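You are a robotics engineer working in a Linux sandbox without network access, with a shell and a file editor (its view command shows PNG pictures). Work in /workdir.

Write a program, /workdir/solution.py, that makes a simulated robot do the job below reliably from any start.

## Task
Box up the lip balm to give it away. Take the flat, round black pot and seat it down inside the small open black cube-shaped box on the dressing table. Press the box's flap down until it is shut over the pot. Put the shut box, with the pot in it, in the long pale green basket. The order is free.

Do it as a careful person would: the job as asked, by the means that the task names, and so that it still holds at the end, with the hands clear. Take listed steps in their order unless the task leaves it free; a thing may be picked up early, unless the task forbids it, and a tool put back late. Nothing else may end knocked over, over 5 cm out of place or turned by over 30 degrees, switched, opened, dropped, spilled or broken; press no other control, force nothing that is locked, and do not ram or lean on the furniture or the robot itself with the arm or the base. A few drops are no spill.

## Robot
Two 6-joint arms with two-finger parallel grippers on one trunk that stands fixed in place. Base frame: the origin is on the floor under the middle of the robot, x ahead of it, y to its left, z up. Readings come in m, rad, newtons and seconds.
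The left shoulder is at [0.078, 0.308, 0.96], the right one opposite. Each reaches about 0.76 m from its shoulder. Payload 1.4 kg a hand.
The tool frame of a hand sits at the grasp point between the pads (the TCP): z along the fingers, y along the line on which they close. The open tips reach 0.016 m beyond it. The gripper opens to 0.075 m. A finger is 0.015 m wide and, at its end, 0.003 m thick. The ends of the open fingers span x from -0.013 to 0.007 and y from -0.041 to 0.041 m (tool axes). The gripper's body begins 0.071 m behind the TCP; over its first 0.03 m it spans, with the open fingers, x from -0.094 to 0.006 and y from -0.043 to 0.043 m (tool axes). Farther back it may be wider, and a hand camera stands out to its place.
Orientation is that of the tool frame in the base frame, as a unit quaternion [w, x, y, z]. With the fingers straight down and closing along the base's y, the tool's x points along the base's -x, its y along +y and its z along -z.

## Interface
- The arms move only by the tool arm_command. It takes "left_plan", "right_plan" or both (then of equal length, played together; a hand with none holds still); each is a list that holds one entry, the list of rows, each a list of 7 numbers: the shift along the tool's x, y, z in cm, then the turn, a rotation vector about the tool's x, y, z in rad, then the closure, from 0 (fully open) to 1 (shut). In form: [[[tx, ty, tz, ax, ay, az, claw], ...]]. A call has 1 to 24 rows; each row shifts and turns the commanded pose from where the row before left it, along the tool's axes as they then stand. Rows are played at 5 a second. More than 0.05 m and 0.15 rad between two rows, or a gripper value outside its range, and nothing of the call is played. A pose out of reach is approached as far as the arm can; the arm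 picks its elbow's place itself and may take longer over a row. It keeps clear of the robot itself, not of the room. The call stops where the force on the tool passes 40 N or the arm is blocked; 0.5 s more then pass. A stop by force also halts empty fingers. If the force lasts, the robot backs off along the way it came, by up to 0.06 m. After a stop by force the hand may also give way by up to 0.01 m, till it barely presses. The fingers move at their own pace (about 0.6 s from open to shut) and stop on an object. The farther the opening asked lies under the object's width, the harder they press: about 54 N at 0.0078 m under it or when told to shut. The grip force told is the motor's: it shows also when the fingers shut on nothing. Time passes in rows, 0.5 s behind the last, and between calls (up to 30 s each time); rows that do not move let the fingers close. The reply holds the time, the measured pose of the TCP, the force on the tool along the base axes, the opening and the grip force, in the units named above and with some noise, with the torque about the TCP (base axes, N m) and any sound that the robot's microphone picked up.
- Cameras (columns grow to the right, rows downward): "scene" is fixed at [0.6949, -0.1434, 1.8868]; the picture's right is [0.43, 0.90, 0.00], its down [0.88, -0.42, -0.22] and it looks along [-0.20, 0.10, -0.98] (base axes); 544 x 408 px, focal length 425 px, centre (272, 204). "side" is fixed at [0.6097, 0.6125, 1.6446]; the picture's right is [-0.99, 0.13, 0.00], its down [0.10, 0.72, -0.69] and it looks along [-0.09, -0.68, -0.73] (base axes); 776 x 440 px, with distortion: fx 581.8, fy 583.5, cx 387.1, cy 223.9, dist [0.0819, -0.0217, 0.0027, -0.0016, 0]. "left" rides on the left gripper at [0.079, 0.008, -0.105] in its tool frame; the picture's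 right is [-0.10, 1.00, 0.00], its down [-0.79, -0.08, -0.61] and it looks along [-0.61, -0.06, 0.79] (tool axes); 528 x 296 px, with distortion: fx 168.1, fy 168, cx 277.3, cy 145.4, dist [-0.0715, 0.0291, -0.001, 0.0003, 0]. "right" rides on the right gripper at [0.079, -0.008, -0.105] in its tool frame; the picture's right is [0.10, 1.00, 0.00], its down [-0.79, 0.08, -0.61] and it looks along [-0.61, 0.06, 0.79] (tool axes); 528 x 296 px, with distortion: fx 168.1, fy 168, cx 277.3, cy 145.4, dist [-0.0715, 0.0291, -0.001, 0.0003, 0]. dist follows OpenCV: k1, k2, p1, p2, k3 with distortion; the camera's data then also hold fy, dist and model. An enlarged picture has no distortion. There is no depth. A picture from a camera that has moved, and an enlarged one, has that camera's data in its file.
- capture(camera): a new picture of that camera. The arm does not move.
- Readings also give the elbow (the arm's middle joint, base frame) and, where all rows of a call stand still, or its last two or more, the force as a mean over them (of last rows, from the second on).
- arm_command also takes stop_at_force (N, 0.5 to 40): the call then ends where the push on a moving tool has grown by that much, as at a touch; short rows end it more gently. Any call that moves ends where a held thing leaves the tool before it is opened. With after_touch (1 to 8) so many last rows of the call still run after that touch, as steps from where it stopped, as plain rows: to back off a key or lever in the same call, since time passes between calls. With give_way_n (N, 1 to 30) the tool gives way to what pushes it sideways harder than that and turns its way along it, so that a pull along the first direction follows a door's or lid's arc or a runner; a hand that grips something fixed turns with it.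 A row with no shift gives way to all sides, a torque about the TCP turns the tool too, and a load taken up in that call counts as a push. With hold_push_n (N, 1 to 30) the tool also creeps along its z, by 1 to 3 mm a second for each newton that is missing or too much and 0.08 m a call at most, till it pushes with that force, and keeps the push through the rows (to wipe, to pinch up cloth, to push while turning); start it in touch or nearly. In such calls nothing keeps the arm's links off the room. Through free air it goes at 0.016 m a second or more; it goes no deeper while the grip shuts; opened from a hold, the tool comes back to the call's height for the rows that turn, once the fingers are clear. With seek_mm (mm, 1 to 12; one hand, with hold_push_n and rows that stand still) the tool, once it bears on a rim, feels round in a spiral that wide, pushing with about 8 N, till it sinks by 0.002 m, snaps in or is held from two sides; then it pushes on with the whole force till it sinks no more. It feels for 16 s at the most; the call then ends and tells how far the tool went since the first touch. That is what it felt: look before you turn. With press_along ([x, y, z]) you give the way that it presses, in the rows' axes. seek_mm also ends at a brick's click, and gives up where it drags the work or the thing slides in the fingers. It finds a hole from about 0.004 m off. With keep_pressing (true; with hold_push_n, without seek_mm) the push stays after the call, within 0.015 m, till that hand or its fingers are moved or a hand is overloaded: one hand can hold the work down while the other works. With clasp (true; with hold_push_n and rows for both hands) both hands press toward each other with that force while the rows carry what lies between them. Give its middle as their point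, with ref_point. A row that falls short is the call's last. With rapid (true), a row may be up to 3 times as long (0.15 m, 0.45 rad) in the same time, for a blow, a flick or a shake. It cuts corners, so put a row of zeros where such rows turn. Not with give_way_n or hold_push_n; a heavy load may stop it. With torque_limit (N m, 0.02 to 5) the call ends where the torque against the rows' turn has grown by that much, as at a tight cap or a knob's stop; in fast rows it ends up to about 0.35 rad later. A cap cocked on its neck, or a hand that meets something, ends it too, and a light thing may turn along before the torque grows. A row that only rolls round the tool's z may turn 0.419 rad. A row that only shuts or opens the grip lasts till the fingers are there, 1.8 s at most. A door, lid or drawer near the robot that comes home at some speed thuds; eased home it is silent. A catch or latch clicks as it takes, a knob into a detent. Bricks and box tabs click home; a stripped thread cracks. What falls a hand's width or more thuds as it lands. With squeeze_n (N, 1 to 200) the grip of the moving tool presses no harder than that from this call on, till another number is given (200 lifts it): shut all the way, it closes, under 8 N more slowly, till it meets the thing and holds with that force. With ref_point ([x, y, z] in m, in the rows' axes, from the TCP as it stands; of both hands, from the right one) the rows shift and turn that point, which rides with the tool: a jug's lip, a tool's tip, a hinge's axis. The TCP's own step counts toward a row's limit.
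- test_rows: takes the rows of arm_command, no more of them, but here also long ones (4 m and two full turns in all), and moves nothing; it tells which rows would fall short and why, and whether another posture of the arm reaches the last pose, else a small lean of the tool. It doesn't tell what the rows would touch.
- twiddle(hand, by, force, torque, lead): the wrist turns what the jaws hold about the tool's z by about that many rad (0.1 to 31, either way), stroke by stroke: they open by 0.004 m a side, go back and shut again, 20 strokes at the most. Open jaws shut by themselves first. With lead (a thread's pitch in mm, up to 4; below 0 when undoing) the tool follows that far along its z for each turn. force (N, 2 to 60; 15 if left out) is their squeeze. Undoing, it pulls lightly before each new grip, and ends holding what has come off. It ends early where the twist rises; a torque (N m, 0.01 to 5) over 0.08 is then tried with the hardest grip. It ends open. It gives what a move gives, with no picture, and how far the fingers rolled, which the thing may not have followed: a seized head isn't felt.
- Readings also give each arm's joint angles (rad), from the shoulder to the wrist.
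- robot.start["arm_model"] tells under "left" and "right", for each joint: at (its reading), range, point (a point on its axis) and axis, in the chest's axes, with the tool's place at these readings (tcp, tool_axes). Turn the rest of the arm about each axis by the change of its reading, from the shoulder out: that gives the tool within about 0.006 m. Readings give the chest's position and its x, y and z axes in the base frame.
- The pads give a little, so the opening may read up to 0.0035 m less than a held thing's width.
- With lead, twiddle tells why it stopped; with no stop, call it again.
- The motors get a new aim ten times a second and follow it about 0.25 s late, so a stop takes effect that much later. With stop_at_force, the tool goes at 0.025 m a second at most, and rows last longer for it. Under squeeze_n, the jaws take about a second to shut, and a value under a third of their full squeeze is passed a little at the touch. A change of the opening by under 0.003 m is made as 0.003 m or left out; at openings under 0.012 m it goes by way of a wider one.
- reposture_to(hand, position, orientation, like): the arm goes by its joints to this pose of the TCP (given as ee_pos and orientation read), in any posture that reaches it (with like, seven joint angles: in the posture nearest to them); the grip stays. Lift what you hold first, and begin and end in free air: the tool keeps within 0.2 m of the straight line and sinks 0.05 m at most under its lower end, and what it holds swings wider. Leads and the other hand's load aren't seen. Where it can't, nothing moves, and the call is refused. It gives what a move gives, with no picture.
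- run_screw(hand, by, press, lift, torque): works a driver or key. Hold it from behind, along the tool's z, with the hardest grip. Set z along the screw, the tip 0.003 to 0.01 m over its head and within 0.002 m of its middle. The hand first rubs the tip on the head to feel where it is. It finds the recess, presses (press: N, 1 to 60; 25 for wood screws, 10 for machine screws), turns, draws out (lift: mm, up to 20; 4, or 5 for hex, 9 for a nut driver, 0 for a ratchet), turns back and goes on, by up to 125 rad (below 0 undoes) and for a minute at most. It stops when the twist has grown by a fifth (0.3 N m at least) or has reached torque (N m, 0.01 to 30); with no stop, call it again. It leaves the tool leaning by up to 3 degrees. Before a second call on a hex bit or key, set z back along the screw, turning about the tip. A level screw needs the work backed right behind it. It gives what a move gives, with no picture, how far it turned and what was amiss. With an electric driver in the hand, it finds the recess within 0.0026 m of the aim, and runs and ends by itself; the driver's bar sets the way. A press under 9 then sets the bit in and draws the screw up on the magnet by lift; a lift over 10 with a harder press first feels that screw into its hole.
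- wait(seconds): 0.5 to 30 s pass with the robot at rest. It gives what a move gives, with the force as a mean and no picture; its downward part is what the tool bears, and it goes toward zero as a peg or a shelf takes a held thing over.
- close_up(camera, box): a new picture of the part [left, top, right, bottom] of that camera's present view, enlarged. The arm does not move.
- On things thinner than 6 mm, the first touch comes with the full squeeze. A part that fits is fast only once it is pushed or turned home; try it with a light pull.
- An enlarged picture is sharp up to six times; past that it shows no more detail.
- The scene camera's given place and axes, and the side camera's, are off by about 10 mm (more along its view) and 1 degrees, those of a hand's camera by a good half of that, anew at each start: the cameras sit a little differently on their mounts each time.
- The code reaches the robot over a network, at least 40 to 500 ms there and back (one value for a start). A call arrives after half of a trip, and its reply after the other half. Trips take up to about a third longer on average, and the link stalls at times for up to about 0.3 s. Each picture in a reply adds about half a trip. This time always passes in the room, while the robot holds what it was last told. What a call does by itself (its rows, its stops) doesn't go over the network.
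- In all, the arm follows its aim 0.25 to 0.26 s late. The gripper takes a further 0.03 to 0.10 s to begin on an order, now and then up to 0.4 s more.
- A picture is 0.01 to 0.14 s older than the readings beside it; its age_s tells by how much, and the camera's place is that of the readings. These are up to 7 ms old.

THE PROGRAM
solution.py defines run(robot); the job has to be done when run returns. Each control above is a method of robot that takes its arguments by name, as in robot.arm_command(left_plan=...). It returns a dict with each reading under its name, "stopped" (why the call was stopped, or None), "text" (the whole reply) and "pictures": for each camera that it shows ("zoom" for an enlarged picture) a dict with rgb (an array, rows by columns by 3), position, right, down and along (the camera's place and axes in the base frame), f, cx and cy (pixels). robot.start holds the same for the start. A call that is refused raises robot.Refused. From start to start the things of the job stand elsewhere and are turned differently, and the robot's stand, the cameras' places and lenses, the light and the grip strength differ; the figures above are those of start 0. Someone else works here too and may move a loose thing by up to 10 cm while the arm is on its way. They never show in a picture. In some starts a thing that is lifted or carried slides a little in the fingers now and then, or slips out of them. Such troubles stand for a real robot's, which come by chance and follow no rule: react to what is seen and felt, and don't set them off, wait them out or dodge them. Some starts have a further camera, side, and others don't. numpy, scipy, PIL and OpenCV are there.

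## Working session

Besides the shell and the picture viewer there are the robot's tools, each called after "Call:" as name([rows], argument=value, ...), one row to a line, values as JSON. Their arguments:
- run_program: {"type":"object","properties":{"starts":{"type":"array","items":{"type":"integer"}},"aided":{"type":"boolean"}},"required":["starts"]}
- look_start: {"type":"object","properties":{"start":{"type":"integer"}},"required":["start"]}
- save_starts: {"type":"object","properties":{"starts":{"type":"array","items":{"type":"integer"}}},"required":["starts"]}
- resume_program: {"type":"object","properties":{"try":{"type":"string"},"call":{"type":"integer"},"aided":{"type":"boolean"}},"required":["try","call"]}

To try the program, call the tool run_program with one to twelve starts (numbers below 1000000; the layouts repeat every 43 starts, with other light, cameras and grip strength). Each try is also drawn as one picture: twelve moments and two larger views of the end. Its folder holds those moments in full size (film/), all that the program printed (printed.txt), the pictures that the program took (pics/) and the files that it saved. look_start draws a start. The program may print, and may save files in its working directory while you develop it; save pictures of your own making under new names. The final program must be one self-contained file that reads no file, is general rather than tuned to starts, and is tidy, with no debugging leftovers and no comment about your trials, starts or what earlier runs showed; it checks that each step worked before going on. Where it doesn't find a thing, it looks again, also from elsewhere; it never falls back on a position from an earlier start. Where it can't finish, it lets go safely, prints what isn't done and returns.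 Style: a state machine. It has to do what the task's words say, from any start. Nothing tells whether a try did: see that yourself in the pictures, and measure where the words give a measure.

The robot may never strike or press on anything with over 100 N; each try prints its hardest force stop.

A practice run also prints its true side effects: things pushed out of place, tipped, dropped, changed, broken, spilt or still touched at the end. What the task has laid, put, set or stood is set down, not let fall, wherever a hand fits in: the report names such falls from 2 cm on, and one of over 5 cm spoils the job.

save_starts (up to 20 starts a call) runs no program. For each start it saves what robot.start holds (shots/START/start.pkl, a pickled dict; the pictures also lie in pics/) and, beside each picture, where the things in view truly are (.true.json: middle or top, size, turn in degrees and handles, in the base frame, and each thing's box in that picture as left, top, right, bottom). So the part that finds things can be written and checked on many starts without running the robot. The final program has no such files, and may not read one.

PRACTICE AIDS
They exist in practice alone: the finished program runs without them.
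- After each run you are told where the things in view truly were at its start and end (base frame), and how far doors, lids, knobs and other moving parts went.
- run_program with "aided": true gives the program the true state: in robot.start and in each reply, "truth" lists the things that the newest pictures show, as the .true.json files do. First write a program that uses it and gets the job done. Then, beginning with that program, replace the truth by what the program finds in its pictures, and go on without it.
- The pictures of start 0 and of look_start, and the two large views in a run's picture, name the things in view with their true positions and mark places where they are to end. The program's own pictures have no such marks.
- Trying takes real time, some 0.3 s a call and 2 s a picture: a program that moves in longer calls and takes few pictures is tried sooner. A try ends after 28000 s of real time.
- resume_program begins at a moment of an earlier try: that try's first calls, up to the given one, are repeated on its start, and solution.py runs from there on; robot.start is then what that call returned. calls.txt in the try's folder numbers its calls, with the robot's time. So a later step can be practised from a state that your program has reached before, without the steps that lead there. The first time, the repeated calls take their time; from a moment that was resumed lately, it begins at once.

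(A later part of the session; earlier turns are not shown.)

```bash
cd /workdir; cat src/45_table.py src/50_plan.py
```

```text
class Thing:
    """A thing on the map. Its frame lies in the middle of its base."""

    angle, span, freedom = 0.0, 0.09, (0.1, 1e-4)
    spread = np.array([0.0015, 0.0015, 0, 0, 0, 0.02])
    # While it is in doubt which way it faces: how well each quarter turn fits the pictures so far.
    votes = None

    def __init__(self, pose, doubt=0):
        self.pose, self.spread = pose, np.maximum(self.spread, np.array([1, 1, 0, 0, 0, 4]) * doubt)

    @property
    def place(self):
        return self.pose[:3, 3]

    @property
    def peak(self):
        return self.place[2] + max(part.points[:, 2].max() for part in self.shape_at(self.angle))

    def fit(self, view, pose, angle, spread, tilt=0.05):
        """Find the thing in a view, within about `spread` of a guess."""
        scales = (0.9, 0.95, 1, 1.05, 1.1) if spread > 0.012 else (1,)
        return self.refine(view, match(view, self.shape_at(angle), pose, spread, scales)[1], angle, spread, tilt)

    def refine(self, view, pose, angle, spread, tilt):
        return fit(view, self.shape_at, pose, angle, [2 * spread] * 3 + [tilt, tilt, *self.freedom])


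class Pot(Thing):
    """Its angle tells how far it is tipped over: 0 for upright, a half turn for upside down."""

    name, height, top, shape_at = "pot", POT_HEIGHT, POT_HEIGHT, staticmethod(pot_shape)
    spread, freedom = np.array([0.0015, 0.0015, 0, 0, 0, 10]), (1e-4, 1e-4)
    squeezes, give, pivots = (22,), (0.001, 0.001, 0.005, 0.01, 0.01), ()

    def blocks(self):
        return [block(self.pose, [-POT_RADIUS, -POT_RADIUS, 0], [POT_RADIUS, POT_RADIUS, self.top])]

    def fit(self, view, pose, angle, spread, tilt=0.05):
        """Also tells how clearly the dark seam shows where it should, which tells the lid from the base."""
        found = super().fit(view, pose, angle, spread, tilt)
        if found.hits == 0:
            return found
        own = found.pose @ pot_frame(angle)
        x, y, z = carry(inverse(own), view.pose[None, :3, 3])[0]
        arc = POT_RADIUS * turn(2, np.arctan2(y, x) + np.linspace(-0.8, 0.8, 41))[:, :, 0]
        arcs = arc + (POT_SEAM + np.linspace(-0.003, 0.003, 25))[:, None, None] * UP
        level = np.log(view.sample(view.tone, view.project(carry(own, arcs)), 0) + 5)
        seam = np.median((level[:-8] + level[8:]) / 2 - level[4:-4], 1).max()
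        return found._replace(detail=min(2 * seam, 0.25) * (np.hypot(x, y) > abs(z) / 2))


class LyingPot(Pot):
    angle, height, top = np.pi / 2, POT_WIDTH, POT_WIDTH
    spread, freedom = np.array([0.0015, 0.0015, 0, 0, 0, 0.1]), (0.1, 1e-4)


class Box(Thing):
    name, height, top, shape_at = "box", 0.06, BOX_HEIGHT, staticmethod(box_shape)
    angle, span, freedom = FLAP_OPEN, 0.115, (0.1, 0.06)
    # The card keeps a dent from a firm grip, so the fingers meet it slowly; in a light one the box may pivot.
    squeezes, give, pivots = (7.5, 13), (0.005, 0.005, 0.005, 0.06, 0.06), (-0.15, 0.15, -0.3, 0.3)

    def blocks(self):
        return box_blocks(self.pose, self.angle)

    def fit(self, view, pose, angle, spread, tilt=0.05):
        """Also tells how much dark the flap accounts for. Seen edge on, it does not show, so the top
        must agree too: shut, it is plain with a white label in its middle; open, it is a black hole."""
        found = super().fit(view, pose, angle, spread, tilt)
        if found.hits == 0:
            return found
        whole, body = (view.mask(placed(found.pose, box_shape(a))) for a in (found.angle, 0))
        dark = np.clip((0.57 - view.tone / view.light) / 0.2, -1, 1)
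        found = found._replace(detail=dark[whole > (body | view.covered)].sum() / max(body.sum(), 1))
        top, middle = (view.shades(carry(found.pose, square(half, BOX_HEIGHT))) for half in (0.018, 0.006))
        if len(middle) < 200:
            return found
        darkest, median, lightest = np.percentile(top, [10, 50, 75])
        label = np.percentile(middle, 97) > max(0.33, 2.2 * median)
        eye = carry(inverse(found.pose), view.pose[None, :3, 3])[0]
        from_behind = facing(box_shape(found.angle)[-2], eye) > 0.3
        looks_open = darkest < 0.05 and not label and self.angle > 0
        looks_shut = label and (self.angle == 0 or not from_behind)
        if looks_open if found.angle < 0.3 else looks_shut:
            return NO_FIT
        return found._replace(share=found.share + 0.3 * (label and lightest < 1.5 * darkest + 0.05))

    @staticmethod
    def filled(view, pose):
        """Whether a view from above shows the pot's lid in the black of the open box; None if it cannot tell."""
        lid = carry(pose, square(0.008, POT_HEIGHT))
        shades = view.shades(lid)
        if facing(Part(lid, UP), view.pose[:3, 3]) < 0.8 or not len(shades) or 0.05 < np.median(shades) < 0.09:
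            return None
        return np.median(shades) > 0.05


class Basket(Thing):
    name, height, shape_at, span = "basket", 0.08, staticmethod(basket_shape), 0.22
    spread = np.array([0.006, 0.006, 0, 0, 0, 0.04])

    def fit(self, view, pose, angle, spread, tilt=0.05):
        """Goes by tint. The slots and the inside show many edges, so the fit is begun from several places."""
        view.tone, view.light = np.clip(120 - 1600 * greenness(view, 1.5), 20, 140).astype("f"), 125
        starts = pose @ upright(*grid([0, -0.015, 0.015], [0, -0.012, 0.012]), 0, 0)
        fits = [self.refine(view, start, angle, spread, tilt) for start in starts]
        return max(fits + [super().fit(view, pose, angle, spread, tilt)], key=lambda found: found.hits * found.share)

    def holds(self, place):
        return beyond_rim(self.pose, GREEN_HALF, place) < 0


def square(half, z):
    return corners(*[np.linspace(-half, half, 17)] * 2, [z])


def block(pose, low, high):
    return inverse(pose), (np.array(high) + low) / 2, (np.array(high) - low) / 2


def box_blocks(pose, angle, hollow=False):
    """The box's flap, and its body or just its side walls, as blocks to keep clear of."""
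    along, out = flap_axes(angle)
    flap = frame(np.array([along, [0, -1, 0], out]).T, HINGE)
    spans = [(-0.035, WALL_WIDTH - BOX_HALF), (BOX_HALF - WALL_WIDTH, 0.035)] if hollow else [(-BOX_HALF, BOX_HALF)]
    return [block(pose @ flap, [0, -BOX_HALF, -0.002], [FLAP_LENGTH, BOX_HALF, 0.001])] + [
        block(pose, [-BOX_HALF, low, 0], [BOX_HALF, high, BOX_HEIGHT]) for low, high in spans]


def beyond_rim(pose, half, points):
    """How far points lie outside a basket's rim, seen from above."""
    local = abs((points[..., :2] - pose[:2, 3]) @ pose[:2, :2]) - half
    return np.maximum(local[..., 0], local[..., 1])


class Table:
    """The table with its baskets and clutter, as the scene camera shows them."""

    def __init__(self, view):
        self.inward = table_top(view)
        score, pose = find_white_basket(view, self.inward > 0)
        self.others = [(pose, WHITE_HALF)] if score > 1 else []
        rough = from_above(view, roughness(view) + 9 * view.darkness(), TABLE + 0.01) > 2.5
        self.rough = rough & (self.inward > 0.02) | (from_above(view, np.ones_like(view.tone), TABLE) < 0.5)
        self.basket = self.clutter = None

    @property
    def baskets(self):
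        return self.others + ([(self.basket.pose, GREEN_HALF)] if self.basket else [])

    def mark_clutter(self, things):
        """Whatever else shows on the table, besides the baskets and these things."""
        rough = self.rough
        for pose, half in self.baskets:
            rough = rough & (beyond_rim(pose, half, CELLS) > 0.03)
        for thing in things:
            rough = rough & (np.linalg.norm(CELLS - thing.place[:2], axis=-1) > 0.07)
        self.clutter = distances(cv2.morphologyEx(rough.astype("u1"), cv2.MORPH_OPEN, np.ones((2, 2))))

    def floor_at(self, place):
        inside = any(beyond_rim(pose, half, place) < 0 for pose, half in self.baskets)
        return TABLE + BASKET_FLOOR * inside

    def free_around(self, places):
        """How much bare table there is around places."""
        rims = [beyond_rim(pose, half, places) for pose, half in self.baskets]
        return np.min([look_up(self.inward, places), look_up(self.clutter, places), *rims], 0)

    def gaps(self, points, blocks):
        """How near sets of points (..., n, 3) come to the table, each basket and each block."""
        height = points[..., 2] - TABLE
        gaps = [np.minimum(np.maximum(height, -0.01 - look_up(self.inward, points)),
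                           np.maximum(height - 0.02, look_up(self.clutter, points)))]
        for pose, half in self.baskets:
            out = beyond_rim(pose, half, points)
            wall = 0.011 - 0.005 * np.minimum(height / BASKET_HEIGHT, 1)
            gaps.append(np.maximum(np.maximum(out, -out - wall), height - BASKET_HEIGHT))
        for back, middle, half in blocks:
            local = abs(points @ back[:3, :3].T + back[:3, 3] - middle) - half
            gaps.append(np.maximum(np.maximum(local[..., 0], local[..., 1]), local[..., 2]))
        return np.stack([gap.min(-1) for gap in gaps], -1)

    def walls_between(self, eye, place):
        """The walls that lie between an eye and a place in a basket."""
        walls = []
        for pose, half in self.baskets:
            for side, (out, along) in zip(pose @ QUARTERS, [half, half[::-1]] * 2):
                if beyond_rim(pose, half, place) < 0 and carry(inverse(side), eye[None])[0, 0] > out:
                    walls.append(Part(carry(side, corners([out - 0.009, out], [-along, along], [0, BASKET_HEIGHT]))))
        return walls

    def hidden(self, cameras, place):
        """How much of a small thing is behind a basket's wall or out of view, for each of these cameras."""
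        points = place + corners([-0.017, 0.017], [-0.017, 0.017], [0.003, 0.018])
        x, y, z = carry(inverse(cameras), points).T
        rays = points[:, None] + (cameras[:, None, None, :3, 3] - points[:, None]) * np.linspace(0, 1, 40)[:, None]
        walled = self.gaps(rays, [])[..., 1:].min(-1, initial=1) < 0.003
        return (walled | ((abs(x) > 1.3 * z) | (abs(y) > 0.82 * z)).T).mean(1)


# ------------------------------------------------------------------ planning
# A plan's cost grows as reach and clearance get tight; it is infinite where they give out.

SPARE, TIGHT_SPARE, LET_GO = 0.028, 0.011, 0.008
Plan = namedtuple("Plan", "cost arm grip width spare goal", defaults=[np.inf, None, None, None, SPARE, None])
PITCHES = np.radians([10, 20, 25, 30, 35, 40, 45, 50, 55, 60, 65])
ANY_PITCH = np.radians(np.arange(-12, 101, 7))
SWINGS = np.radians(np.arange(-60, 61, 10))
SKEWS = np.radians([0, -10, 10, -20, 20, -30, 30])
TILTS = np.radians([0, -5, 5, -10, 10, -16, 16])
ONE_MOVE = 1.5
POT_DEPTH = 0.015
POT_HOVER, BOX_HOVER, BASKET_HOVER, SEAT_HOVER = 0.05, 0.035, 0.07, 0.085


def hand_points(opening):
    """Points all over the fingers, the gripper's body and its camera."""
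    levels = np.array([16, 13, 7, 1, -5, -11, -20, -29, -38, -50, -62]) / 1000
    _, front, back, inner, outer = (np.interp(-levels, -FINGER[:, 0], column) for column in FINGER.T)
    fingers = [np.stack([front + (back - front) * part, side * (opening / 2 + face), levels], 1)
               for part in (0, 0.3, 0.65, 1) for face in (inner, outer) for side in (-1, 1)]
    body = corners([-0.094, -0.045, 0.006], np.linspace(-1, 1, 5) * (opening / 2 + 0.03), [-0.071, -0.1])
    stalk = corners([0.02, 0.04, 0.06], [-0.01, 0.01], [-0.116])
    camera = corners([0.073, 0.097], [-0.019, 0, 0.019], [-0.129, -0.105])
    return np.vstack(fingers + [body, stalk, camera])


def laden(grip, opening):
    """The hand's points together with those of its load, save for the load's foot."""
    sides = [-BOX_HALF, 0, BOX_HALF]
    return np.vstack([hand_points(opening), carry(inverse(grip), corners(sides, sides, [0.012, BOX_HEIGHT]))])


def hand_at(x, y, z, heading, pitch):
    """The tool's pose with the fingertips' lowest corner at this place."""
    R = tool_axes(heading, pitch)
    return frame(R, np.stack(np.broadcast_arrays(x, y, z), -1) - R @ FINGERTIP)


def pitch_of(T):
    return np.pi - tilt_of(T)


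def pinch(margin, plenty):
    return np.where(margin > 0.0015, np.maximum(plenty / np.maximum(margin, 0.0015) - 1, 0), np.inf)


def cheapest(plans):
    return min(plans, key=lambda plan: plan.cost, default=Plan())


def pot_grip(heading, pitch, depth=POT_DEPTH, short=0.0015):
    return hand_at(-short * np.cos(heading), -short * np.sin(heading), POT_HEIGHT - depth, heading, pitch)


def box_grips(width):
    """Kinds of grip across the box or on one wall, heading along x, and a cost for each."""
    if width == WALL_WIDTH:
        pitch, height, inset = grid(PITCHES, [0.029, 0.032, 0.035], [0, 0.004, 0.008])
        return hand_at(inset, 0, height, 0, pitch), (pitch / 1.2) ** 2 + height * 60 + 2 * (height > 0.033)
    tips = np.vstack([corners([-0.008, -0.004, 0, 0.008], [0], [0.018, 0.026, 0.032]),
                      corners([-0.015, -0.012], [0], [0.032, 0.035])])
    pitch, tip = grid(PITCHES, np.arange(len(tips)))
    inset, _, height = tips[tip].T
    liking = (pitch / 1.2) ** 2 + ((height - 0.022) / 0.012) ** 2 + (inset / 0.012) ** 2
    return hand_at(inset, 0, height, 0, pitch), liking


def flap_path(angle):
    """Where the fingertip goes, in the box's frame: behind the flap and round with it till it is shut."""
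    arc = [HINGE + 0.037 * flap_axes(a)[0] for a in np.linspace(angle, 0, int(angle / 0.2) + 2)]
    behind = flap_axes(angle)[1]
    return np.array([arc[0] + 0.018 * np.r_[behind[:2], max(behind[2], 0.1)]] + arc)


class Planner:
    def __init__(self, table):
        self.table, self.placings = table, {}

    def rate(self, arm, poses, points, blocks, hover, plenty=0.012, slack=0):
        """The cost of coming down to each of these poses from `hover` above it."""
        poses = np.stack([arm.above(poses, hover * part) for part in (0, 0.3, 1)], 1)
        cost = pinch(arm.joints_for(poses)[1].min(1), plenty)
        for some in np.array_split(np.flatnonzero(cost < np.inf), len(cost) // 300 + 1):
            gaps = self.table.gaps(carry(poses[some], points), blocks)
            cost[some] += pinch(gaps.min(1) + slack, 0.01).sum(1)
        return cost + (wrap(yaw_of(poses[:, 0]) + np.pi - arm.bearing(poses[:, 0, :3, 3])) / 1.2) ** 2

    def route(self, arm, goal, points, blocks):
        """Joint angles on the way to a goal, with the shoulder raised no more than it takes to keep clear."""
        best = -np.inf, None
        for first, last in sorted(zip(*grid(*[[0, 0.04, 0.08, 0.13, 0.2, 0.3]] * 2)), key=sum):
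            stops = np.array([arm.q, arm.q - SHOULDER * first, goal - SHOULDER * last, goal])
            poses = arm.pose_at(np.vstack([np.linspace(a, b, n) for a, b, n in zip(stops, stops[1:], (5, 40, 5))]))
            gaps = self.table.gaps(carry(poses, points), blocks)
            away = np.linalg.norm(poses[:, None, :2, 3] - poses[[0, -1], :2, 3], axis=-1)
            needed = np.minimum((gaps[[0, -1]] + 0.15 * away[..., None]).min(1), 0.022)
            best = max(best, ((gaps - needed).min(), stops[1:]), key=lambda pair: pair[0])
            if best[0] > -0.002:
                break
        return best[1]

    @staticmethod
    def vantage(arm, place, way):
        """A pose from which the hand's camera has a good view of a place; there are three ways."""
        back, height, pitch, swing = [(0.09, 0.13, 0.5, 0), (0.05, 0.15, 0.3, 0.5), (0.12, 0.12, 0.65, -0.5)][way]
        heading, more = arm.bearing(place) + swing, np.arange(0, 0.3, 0.01)
        poses = hand_at(place[0] - (back + more) * np.cos(heading), place[1] - (back + more) * np.sin(heading),
                        TABLE + height, heading, pitch + more)
        return poses[np.minimum(arm.joints_for(poses)[1], 0.012).argmax()]

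    def lookout(self, arm, pose, thing, hover, blocks):
        """A pose over this one, and much like it, from which the hand's camera has a clear view of a thing.
        Till the thing is seen in its place, the whole hand had best stay higher than it."""
        up, back, nod = grid(np.linspace(0, 0.075, 6), np.linspace(0, 0.06, 5), np.linspace(0, 0.48, 7))
        over, heading = arm.above(pose, hover), yaw_of(pose) + np.pi
        x, y, z = carry(over, FINGERTIP[None])[0]
        poses = hand_at(x - back * np.cos(heading), y - back * np.sin(heading), z + up, heading, pitch_of(over) - nod)
        joints, room = arm.joints_for(poses)
        points = carry(poses, hand_points(arm.opening))
        cost = abs(joints - arm.joints_for(pose)[0]).sum(1) + 4 * self.table.hidden(poses @ arm.mount, thing.place)
        cost += 150 * np.maximum(thing.peak + 0.014 - points[..., 2].min(1), 0)
        return poses[np.argmin(cost + pinch(room, 0.003) + pinch(self.table.gaps(points, blocks), 0.004).sum(1))]

    def take_pot(self, arm, pot, blocks, headings=None, width=POT_WIDTH):
        """The best grip on the pot for each pitch. Near a wall the fingers open less and reach less far."""
        if headings is None:
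            headings = arm.bearing(pot[:3, 3]) - yaw_of(pot) + np.radians(np.arange(-100, 101, 10))
        (heading, pitch), plans = grid(headings, PITCHES), []
        usual, shallow = pot_grip(heading, pitch), pot_grip(heading, pitch, 0.012, 0.004)
        ways = (usual, SPARE, 0, 0), (usual, TIGHT_SPARE, 0, 2), (shallow, TIGHT_SPARE, 0.003, 6)
        for grips, spare, slack, extra in ways:
            points = np.vstack([hand_points(width + spare), hand_points(width + spare / 3)])
            costs = self.rate(arm, pot @ grips, points, blocks, POT_HOVER, slack=slack)
            costs += ((pitch - 0.5) / 0.5) ** 2 + extra
            plans += [Plan(cost, arm, grip, width, spare) for cost, grip in zip(costs, grips)]
        return [cheapest(plans[first::len(PITCHES)]) for first in range(len(PITCHES))]

    def right_pot(self, arm, pot, box):
        """The grip on a fallen pot that lets it be set down best. On its side, it has four ways to be taken."""
        faces = [(face * np.pi / 2 + SKEWS[:3], POT_HEIGHT if face % 2 else POT_WIDTH) for face in range(4)]
        ways = [way for kind in (faces if isinstance(pot, LyingPot) else [()])
                for way in self.take_pot(arm, pot.pose, box.blocks(), *kind)]
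        return cheapest(self.lay_pot(way, pot, box) for way in ways if way.cost < np.inf)

    def lay_pot(self, way, pot, box):
        """Where to set a fallen pot down so nearly upright that it drops onto its base. Failing that, it is
        laid on its side, where it can be stood up next and won't roll toward the edge; or else on its lid."""
        places = corners(np.arange(0.4, 0.7, 0.02), np.arange(-0.5, 0.55, 0.03), [TABLE])
        cramp = pinch(self.table.gaps(places[:, None] + square(0.028, 0.015), box.blocks()), 0.012).sum(1)
        cramp += pinch(look_up(self.table.inward, places) - 0.035, 0.025)
        cramp += 6 * np.linalg.norm(places - pot.place, axis=1)
        spot, swing, pitch = grid(np.flatnonzero(cramp < 10), np.radians(np.arange(-90, 91, 30)), ANY_PITCH)
        R = tool_axes(way.arm.bearing(places[spot]) + swing, pitch)
        own = inverse(way.grip) @ pot_frame(pot.angle)
        lid, middle = R @ own[:3, 2], R @ own[:3] @ [0, 0, POT_HEIGHT / 2, 1]
        tip = np.arccos(np.clip(lid[:, 2], -1, 1))
        poses = frame(R, places[spot] + np.outer(pot_level(tip), UP) - middle)
        regrips = upright(*places[spot].T, np.arctan2(lid[:, 1], lid[:, 0])) @ pot_grip(0, 0.35)
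        rate = partial(self.rate, way.arm, points=hand_points(way.width + SPARE), blocks=box.blocks(), hover=BOX_HOVER)
        cost, lying = pinch(abs(tip - np.pi / 2) - 0.85, 0.4), abs(tip - np.pi / 2) < 0.25
        cost[tip > np.pi / 2] += 25 if isinstance(pot, LyingPot) else np.inf
        cost[lying] = 10 + lid[lying] ** 2 @ [0, 6, 20] + rate(regrips[lying])
        cost += cramp[spot]
        cost[cost < np.inf] += rate(poses[cost < np.inf])
        return way._replace(cost=way.cost + cost.min(), goal=poses[cost.argmin()] @ inverse(way.grip))

    def drag_pot(self, arm, pot, box):
        """How to hold the closed fingers that slide the pot toward its basket's middle, or else toward the arm."""
        aims = [pose[:3, 3] for pose, half in self.table.baskets if beyond_rim(pose, half, pot.place) < 0]
        way = ((aims + [arm.base])[0] - pot.place) * [1, 1, 0]
        way *= 0.04 / max(np.linalg.norm(way), 0.001)
        swing, pitch, lead = grid(SWINGS, PITCHES, [0, 0.2])
        poses = hand_at(*(pot.place + pot.top * UP + np.outer(lead, way)).T, arm.bearing(pot.place) + swing, pitch)
        cost = sum(self.rate(arm, moved(poses, shift), hand_points(0.002), box.blocks(), POT_HOVER)
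                   for shift in (0, way)) + ((pitch - 0.5) / 0.5) ** 2 + 10 * lead
        return Plan(cost.min(), arm, inverse(pot.pose) @ poses[cost.argmin()], 0, 0.002, way)

    def seat_pot(self, arm, box, angle, pitches=PITCHES):
        """The best way down into the box, as a heading in the box's frame, for each pitch."""
        swing, pitch = grid(SWINGS, pitches)
        heading = arm.bearing(box[:3, 3]) + swing - yaw_of(box)
        poses = box @ raised(pot_grip(heading, pitch), BOX_HEIGHT + POT_DEPTH - POT_HEIGHT + 0.002)
        cost = self.rate(arm, poses, hand_points(POT_WIDTH + LET_GO), box_blocks(box, angle)[:1], SEAT_HOVER, 0.02)
        cost[cost < np.inf] += 5 * self.table.hidden(poses[cost < np.inf] @ arm.mount, box[:3, 3])
        cost = (cost + 2 * swing ** 2).reshape(len(SWINGS), -1)
        return cost.min(0), heading.reshape(cost.shape)[cost.argmin(0), 0]

    def pack(self, arm, takings, box, angle):
        seatings = self.seat_pot(arm, box, angle)[0]
        return cheapest(plan._replace(cost=plan.cost + 2 * cost) for plan, cost in zip(takings, seatings))

    def shut(self, arm, box, angle):
        """How to hold the closed fingers that press the flap down; `grip` is their path."""
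        swing, pitch = grid(SWINGS[::2], PITCHES[1:])
        tips = flap_path(angle)
        paths = hand_at(*tips.T, (arm.bearing(box[:3, 3]) + swing - yaw_of(box))[:, None], pitch[:, None])
        points = hand_points(0.002)
        cost = np.maximum(self.rate(arm, box @ paths[:, 0], points, box_blocks(box, angle), BOX_HOVER),
                          self.rate(arm, box @ paths[:, -1], points, [], BOX_HOVER)) + ((pitch - 0.5) / 0.5) ** 2
        return Plan(cost.min(), arm, paths[cost.argmin()])

    def take_box(self, arm, box, angle, blocks, extra=0):
        """The best grip on the box for each face and pitch. From the side, an open
        flap is in the way of a grip across the box, so the front wall is pinched."""
        plans = []
        for face in range(4):
            width = WALL_WIDTH if face % 2 and angle > 0 else BOX_WIDTH
            kinds, liking = box_grips(width)
            grips = upright((width - BOX_WIDTH) / 2, 0, 0, face * np.pi / 2 + SKEWS) @ kinds[:, None]
            cost = self.rate(arm, box @ grips.reshape(-1, 4, 4), hand_points(width + SPARE),
                             box_blocks(box, angle, width == WALL_WIDTH) + blocks, BOX_HOVER)
            cost = cost.reshape(len(kinds), -1) + (liking + extra)[:, None] + (SKEWS / 0.14) ** 2
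            if width == BOX_WIDTH:
                # Fingers that end short of the corner they meet would squeeze the box away.
                corner = BOX_HALF * (abs(np.sin(SKEWS)) - np.cos(SKEWS))
                cost += 5 * pinch(carry(kinds, FINGERTIP[None])[..., 0] - corner, 0.006)
            for c, poses in zip(cost.reshape(len(PITCHES), -1), grips.reshape(len(PITCHES), -1, 4, 4)):
                plans.append(Plan(c.min(), arm, poses[c.argmin()], width))
        return [plan for plan in plans if plan.cost < np.inf]

    def put_in_basket(self, way):
        """Where in the basket the box is best set down when held this way."""
        along, side, askew, drop = grid(np.linspace(-0.075, 0.075, 7), np.arange(4) * np.pi / 2,
                                        np.radians([0, -9, 9]), [0, 0.012])
        goals = self.table.basket.pose @ upright(along, 0, BASKET_FLOOR + drop, side + askew)
        cost = self.rate(way.arm, goals @ way.grip, laden(way.grip, BOX_WIDTH + LET_GO), [], BASKET_HOVER) + 250 * drop
        return way._replace(cost=way.cost + cost.min(), goal=goals[cost.argmin()])

    def put_back(self, way, origin, blocks):
        """Where to set a load down again: where it came from, or on bare table near there."""
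        goals = np.concatenate([origin[None], self.stands([], {})[0]])
        far = np.linalg.norm(goals[:, :2, 3] - origin[:2, 3], axis=1) / 0.05
        some = np.argsort(far + pinch(way.arm.joints_for(goals @ way.grip)[1], 0.012))[:60]
        points = laden(way.grip, way.width + LET_GO)
        cost = far[some] + self.rate(way.arm, goals[some] @ way.grip, points, blocks, BOX_HOVER)
        return way._replace(cost=way.cost + cost.min(), goal=goals[some[cost.argmin()]])

    def deliver(self, arm, box):
        if arm not in self.placings:
            grips = box_grips(BOX_WIDTH)[0]
            self.placings[arm] = np.array([self.put_in_basket(Plan(0, arm, grip)).cost for grip in grips])
        if self.placings[arm].min() == np.inf:
            return Plan()
        return cheapest(self.take_box(arm, box, 0, [], self.placings[arm]))

    @property
    def least_placing(self):
        return min((cost.min() for cost in self.placings.values()), default=0)

    def work_left(self, arms, takings, box, angle):
        """The cost of the rest of the job, were the box to stand here."""
        cost = cheapest(self.pack(arm, takings[arm], box, angle) for arm in takings).cost if takings else 0
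        if cost < np.inf and angle > 0:
            cost += cheapest(self.shut(arm, box, angle) for arm in arms).cost
        return cost + cheapest(self.deliver(arm, box) for arm in arms).cost if cost < np.inf else cost

    def stands(self, arms, takings):
        """Poses for the box on bare table, and a rough cost of working on it there."""
        x, y, yaw = grid(np.arange(0.36, 0.75, 0.015), np.arange(-0.4, 0.4, 0.02), np.radians(np.arange(0, 360, 15)))
        poses = upright(x, y, TABLE, yaw)
        places = poses[:, :3, 3]
        free = self.table.free_around(places)
        rough = 2 * pinch(free - 0.037, 0.02) + np.maximum(0.1 - free, 0) * 10
        for arm in arms:
            rough = rough + (np.maximum(np.linalg.norm(places[:, :2] - arm.base[:2], axis=1) - 0.54, 0) / 0.06) ** 2
        if takings:
            packer = min(takings, key=lambda arm: cheapest(takings[arm]).cost)
            rough = rough + (wrap(yaw - packer.bearing(places)) / 0.7) ** 2
        return poses[rough < 40], rough[rough < 40]

    def move_box(self, arms, takings, box, angle, blocks):
        grips = [plan for arm in arms for plan in self.take_box(arm, box, angle, blocks)]
        return self.best_stand(arms, takings, grips, angle, blocks) if grips else Plan()

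    def best_stand(self, arms, takings, grips, angle, blocks):
        """Where to carry the box with one of these grips, for the rest of the job to go best."""
        goals, rough = self.stands(arms, takings)
        estimate = np.array([plan.cost + pinch(plan.arm.joints_for(goals @ plan.grip)[1], 0.012) for plan in grips])
        points, plans = [laden(plan.grip, plan.width + SPARE) for plan in grips], []
        for index in np.argsort(estimate.min(0) + rough)[:600]:
            goal, ways = goals[index], []
            for i in estimate[:, index].argsort()[:5]:
                cost = self.rate(grips[i].arm, (goal @ grips[i].grip)[None], points[i], blocks, BOX_HOVER)[0]
                ways.append(grips[i]._replace(cost=grips[i].cost + cost, goal=goal))
            carrying = cheapest(ways)
            if carrying.cost < np.inf:
                # A poor stand is no dead end: the box can be moved on from there.
                rest = min(self.work_left(arms, takings, goal, angle), self.least_placing + ONE_MOVE * 3 + rough[index])
                plans.append(carrying._replace(cost=carrying.cost + rough[index] / 2 + rest))
            if len(plans) == 20:
                break
        return cheapest(plans)
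```

```bash
cd /workdir; sed -n 1,280p src/60_job.py
```

```text
# ------------------------------------------------------------------- the job

Load = namedtuple("Load", "arm thing width held")
Sighting = namedtuple("Sighting", "share thing filled")
ANY_FLAP = np.radians([0, 20, 45, 75, 105, 130, 155])
MOST_SETBACKS, MOST_MOVES, MOST_SHIFTS = 10, 4, 7


def good(found):
    return found.hits >= 30 and found.share >= 0.5


def merits(fits):
    return np.array([found.share + 2 * found.detail for found in fits])


def levelled(pose, z):
    return upright(*pose[:2, 3], z, yaw_of(pose))


class Job:
    """The state machine. Each state does its step, checks it, and returns the next state."""

    def __init__(self, robot):
        self.robot = robot
        self.arms = [Arm(robot, "left"), Arm(robot, "right")]
        self.table = self.planner = self.plan = self.pot = self.box = self.last_box = self.load = None
        self.handled = self.packed = self.pressed = self.shut = self.delivered = False
        self.setbacks = self.moves = self.shifts = 0
        self.trouble = None

    def run(self):
        state = self.survey
        while state:
            try:
                state = state()
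            except (Trouble, self.robot.Refused) as trouble:
                self.trouble, self.setbacks = trouble, self.setbacks + 1
                if isinstance(trouble, Slipped):
                    self.load = None
                state = self.recover if self.setbacks < MOST_SETBACKS else self.give_up

    # ---- states

    def survey(self):
        """Map the table with the arms out of the way."""
        for arm in self.arms:
            self.park(arm)
        picture = self.robot.capture(camera="scene")["pictures"]["scene"]
        view = View(picture, camera_pose(picture))
        self.last_box, self.pot, self.box = self.box or self.last_box, None, None
        self.table = Table(view)
        self.planner = Planner(self.table)
        self.spot_things(view, partial(close_up, self.robot, "scene", view.pose), 0)
        return self.search if self.missing() else self.take_stock

    def search(self):
        """Look from elsewhere for what the scene camera does not show."""
        for eye in self.other_eyes():
            self.spot_things(eye([0.62, 0, TABLE], 9), eye, 0.025)
            if not self.missing():
                return self.take_stock
        raise Trouble(f"the {self.missing()} is not in sight")

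    def take_stock(self):
        self.delivered = self.packed and self.shut and self.table.basket.holds(self.box.place)
        if self.delivered:
            return self.finish
        if self.shut and not self.packed:
            self.trouble = "the flap fell shut on the empty box"
            return self.give_up
        self.recognise_box()
        lost = any(arm.seen_at is None for arm in self.arms)
        return self.get_bearings if lost or self.box.votes is not None else self.choose

    def get_bearings(self):
        """Tie the arms to the map at the box, and see on which side its hinge is."""
        by_distance = sorted(self.arms, key=lambda arm: np.linalg.norm(self.box.place - arm.base))
        for arm in by_distance:
            if arm.seen_at is None or self.box.votes is not None:
                self.inspect(arm, self.box)
                self.park(arm)
        self.box.votes = None
        return self.survey

    def choose(self):
        """Take the next step where the box stands, or move it first if that is better."""
        planner, box = self.planner, self.box
        takings = self.takings()
        if self.pot and (not takings or isinstance(self.pot, LyingPot)):
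            plans = [planner.drag_pot(arm, self.pot, box) for arm in self.arms]
            self.plan = self.feasible(cheapest(plans), "get at the pot")
            return self.fetch_pot
        cost = planner.work_left(self.arms, takings, box.pose, box.angle) + 10 * isinstance(self.trouble, Awkward)
        self.trouble = None
        if self.moves < MOST_MOVES and cost > planner.least_placing + ONE_MOVE + 1:
            self.plan = planner.move_box(self.arms, takings, box.pose, box.angle, self.blocks(box))
            if self.plan.cost + ONE_MOVE * (1 + self.moves / 3) < cost:
                return self.move_box
        if self.pot:
            state, plans = self.fetch_pot, [planner.pack(arm, takings[arm], box.pose, box.angle) for arm in takings]
        elif not self.shut:
            state, plans = self.shut_flap, [planner.shut(arm, box.pose, box.angle) for arm in self.arms]
        else:
            state, plans = self.deliver, [planner.deliver(arm, box.pose) for arm in self.arms]
        self.plan = self.feasible(cheapest(plans), "work on the box")
        return state

    def move_box(self):
        arm, box, takings = self.plan.arm, self.box, self.takings()
        self.inspect(arm, box)
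        self.take(self.plan, box, BOX_HOVER)
        self.moves += 1
        plan = self.planner.best_stand(self.arms, takings, self.ways_held(), box.angle, self.blocks(box))
        self.set_down(self.feasible(plan, "stand the box elsewhere"), BOX_HOVER, SPARE)
        return self.survey

    def fetch_pot(self):
        """Take the pot, unless it has fallen over or has to be slid clear of a wall first."""
        arm, planner, pot, box = self.plan.arm, self.planner, self.pot, self.box
        self.inspect(arm, box)
        self.inspect(arm, pot)
        self.handled = True
        takings = [] if isinstance(pot, LyingPot) else planner.take_pot(arm, pot.pose, box.blocks())
        if self.shifts < MOST_SHIFTS:
            self.plan = planner.right_pot(arm, pot, box) if pot.angle else Plan()
            if self.plan.cost < np.inf:
                return self.right_pot
            self.plan = planner.drag_pot(arm, pot, box)
            if self.plan.cost + 10 < cheapest(takings).cost:
                return self.drag_pot
        plan = planner.pack(arm, takings, box.pose, box.angle)
        self.take(self.feasible(plan, "bring the pot into the box"), pot, POT_HOVER)
        return self.seat_pot

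    def right_pot(self):
        self.shifts += 1
        self.take(self.plan, self.pot, POT_HOVER)
        plan = self.planner.lay_pot(self.ways_held()[0], self.pot, self.box)
        self.set_down(self.feasible(plan, "right the pot"), BOX_HOVER, SPARE)
        return self.survey

    def drag_pot(self):
        self.shifts += 1
        arm, start = self.plan.arm, self.approach(self.plan, self.pot, POT_HOVER)
        arm.descend(raised(start, -0.007))
        arm.follow(raised(straight(start, moved(start, self.plan.goal), 0.004), -0.007))
        arm.rise(0.06)
        return self.survey

    def seat_pot(self):
        """The camera is least sure how far ahead the pot sits in the fingers, so later tries aim off that way."""
        arm, box = self.load.arm, self.box
        for count, ahead in enumerate([0, 0.0025, -0.0025, 0.005]):
            self.travel(arm, arm.above(self.over_box(), SEAT_HOVER))
            self.feel_load()
            self.travel(arm, arm.above(self.over_box(), 0.04))
            self.look(arm, box, far=count == 0, touched=count > 0)
            arm.descend(arm.above(self.over_box(), 0.011))
            base = self.load.held[:3, 3] - ahead * np.cross([0, 1, 0], self.load.held[:3, 2])
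            if self.line_up_pot(base) and self.lower_pot(base):
                self.let_go(LET_GO, 0.06, slant=-0.5 * box.pose[:3, 0])
                self.packed, self.pot = True, None
                return self.survey
            arm.rise(0.04)
        raise Awkward("the pot does not go into the box")

    def shut_flap(self):
        arm, box = self.plan.arm, self.box
        self.inspect(arm, box)
        arm.grip(0.002)
        for _ in range(3):
            path = self.feasible(self.planner.shut(arm, box.pose, box.angle), "press the flap").grip
            self.travel(arm, arm.above(box.pose @ path[-1], 0.06))
            self.look(arm, box)
            path = box.pose @ path
            self.travel(arm, arm.above(path[0], 0.022))
            arm.descend(path[0])
            self.pressed, arm.clicked = True, False
            arm.follow(raised(path[1:], 0.001))
            while not arm.clicked and arm.lead[1] < 0.035 and arm.pose[2, 3] > path[-1, 2, 3] - 0.007:
                arm.dip(0.006)
            arm.rise(0.05)
            self.look(arm, box, touched=True, angles=ANY_FLAP, toward_shut=0.35 if arm.clicked else 0.06)
            if box.angle < (0.3 if arm.clicked else 0.05):
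                self.shut, box.angle = True, 0
                return self.survey
        raise Awkward("the flap does not stay shut")

    def deliver(self):
        arm, box, basket = self.plan.arm, self.box, self.table.basket
        self.inspect(arm, basket)
        self.inspect(arm, box)
        self.planner = Planner(self.table)
        self.take(self.feasible(self.planner.deliver(arm, box.pose), "deliver the box"), box, BOX_HOVER)
        plan = self.in_basket()
        self.travel(arm, arm.above(plan.goal @ plan.grip, BASKET_HOVER))
        self.look(arm, basket)
        self.feel_load()
        self.set_down(self.in_basket(), BASKET_HOVER, LET_GO)
        return self.survey

    def recover(self):
        """Put back what is held, get the hands clear, and start over from a new survey."""
        if self.load and self.holds():
            thing = self.load.thing
            self.load.arm.rise(0.03)
            plan = cheapest(self.planner.put_back(way, thing.pose, self.blocks(thing)) for way in self.ways_held())
            self.set_down(self.feasible(plan, f"put the {thing.name} back"), BASKET_HOVER, LET_GO)
        self.load = None
        if isinstance(self.trouble, Unseen):
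            self.box.votes = np.zeros(4)
            for arm in self.arms:
                arm.forget()
        return self.survey

    def give_up(self):
        for step in [self.recover, self.lay_down] + [partial(self.park, arm) for arm in self.arms]:
            with suppress(Trouble, self.robot.Refused):
                step()
        steps = {"put the pot in the box": self.packed, "shut the flap": self.shut,
                 "put the box in the green basket": self.delivered}
        print(f"Not done: {'; '.join(step for step, done in steps.items() if not done)}. Last, {self.trouble}.")

    def finish(self):
        print("Done: the pot is in the shut box, and the box is in the green basket.")

    # ---- seeing

    def missing(self):
        found = {"green basket": self.table.basket, "box": self.box, "pot": self.pot or self.packed}
        return " and the ".join(name for name, thing in found.items() if not thing)

    def other_eyes(self):
        """Further ways to get a view of a point: the side camera, then each hand's from high up."""
        if "side" in self.robot.start["pictures"]:
            yield partial(close_up, self.robot, "side", camera_pose(self.robot.start["pictures"]["side"]))
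        for arm in self.arms:
            arm.grip(FULL_OPENING)
            for heading in (-0.75 * arm.side, 0):
                out = arm.base[:2] + 0.45 * np.array([np.cos(heading), np.sin(heading)])
                self.travel(arm, hand_at(*out, TABLE + 0.19, heading, 0.3))
                yield arm.view_map
            self.park(arm)

    def spot_things(self, view, eye, doubt):
        """Put on the map what a view shows and is not on it yet; `eye` gives close-ups."""
        table, top = self.table, self.table.inward > 0
        found = {}
        if table.basket is None:
            score, pose = find_green_basket(view, top)
            table.basket = Basket(pose, doubt) if score > 0.02 else None
        spots = list(dark_spots(view, top))
        if self.last_box and all(np.linalg.norm(spot - self.last_box.place) > 0.012 for spot in spots):
            spots.append(self.last_box.place)
        for spot in spots:
            sighting = self.identify(eye(spot + 0.025 * UP, 0.16), spot, doubt)
            if sighting.share > max(0.66, found.get(sighting.thing.name, sighting._replace(share=0)).share):
                found[sighting.thing.name] = sighting
        if "pot" in found and not self.pot:
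            self.pot = found["pot"].thing
        if "box" in found:
            self.box = self.box or found["box"].thing
            self.shut = self.box.angle == 0
            if found["box"].filled is not None and not self.pressed:
                self.packed = found["box"].filled
        self.packed = self.packed and not self.pot
        table.mark_clutter(filter(None, [self.pot, self.box]))

    def identify(self, view, spot, doubt):
        """Tell the pot from the open and the shut box in a close-up of a dark spot."""
        view.cover(self.table.walls_between(view.pose[:3, 3], spot), 2)
        turned = upright(*spot, np.radians(np.arange(0, 360, 15)))
        ajar = self.last_box.angle if self.last_box and self.last_box.angle else FLAP_OPEN
        box = self.last_box or Box(None)
        body = max((box.fit(view, pose, angle, 0.012, 0.015) for angle, poses in ((ajar, turned), (0, turned[:6]))
                    for pose in poses), key=lambda found: found.share)
        poses = (body.pose if body.hits else turned[0]) @ QUARTERS
```

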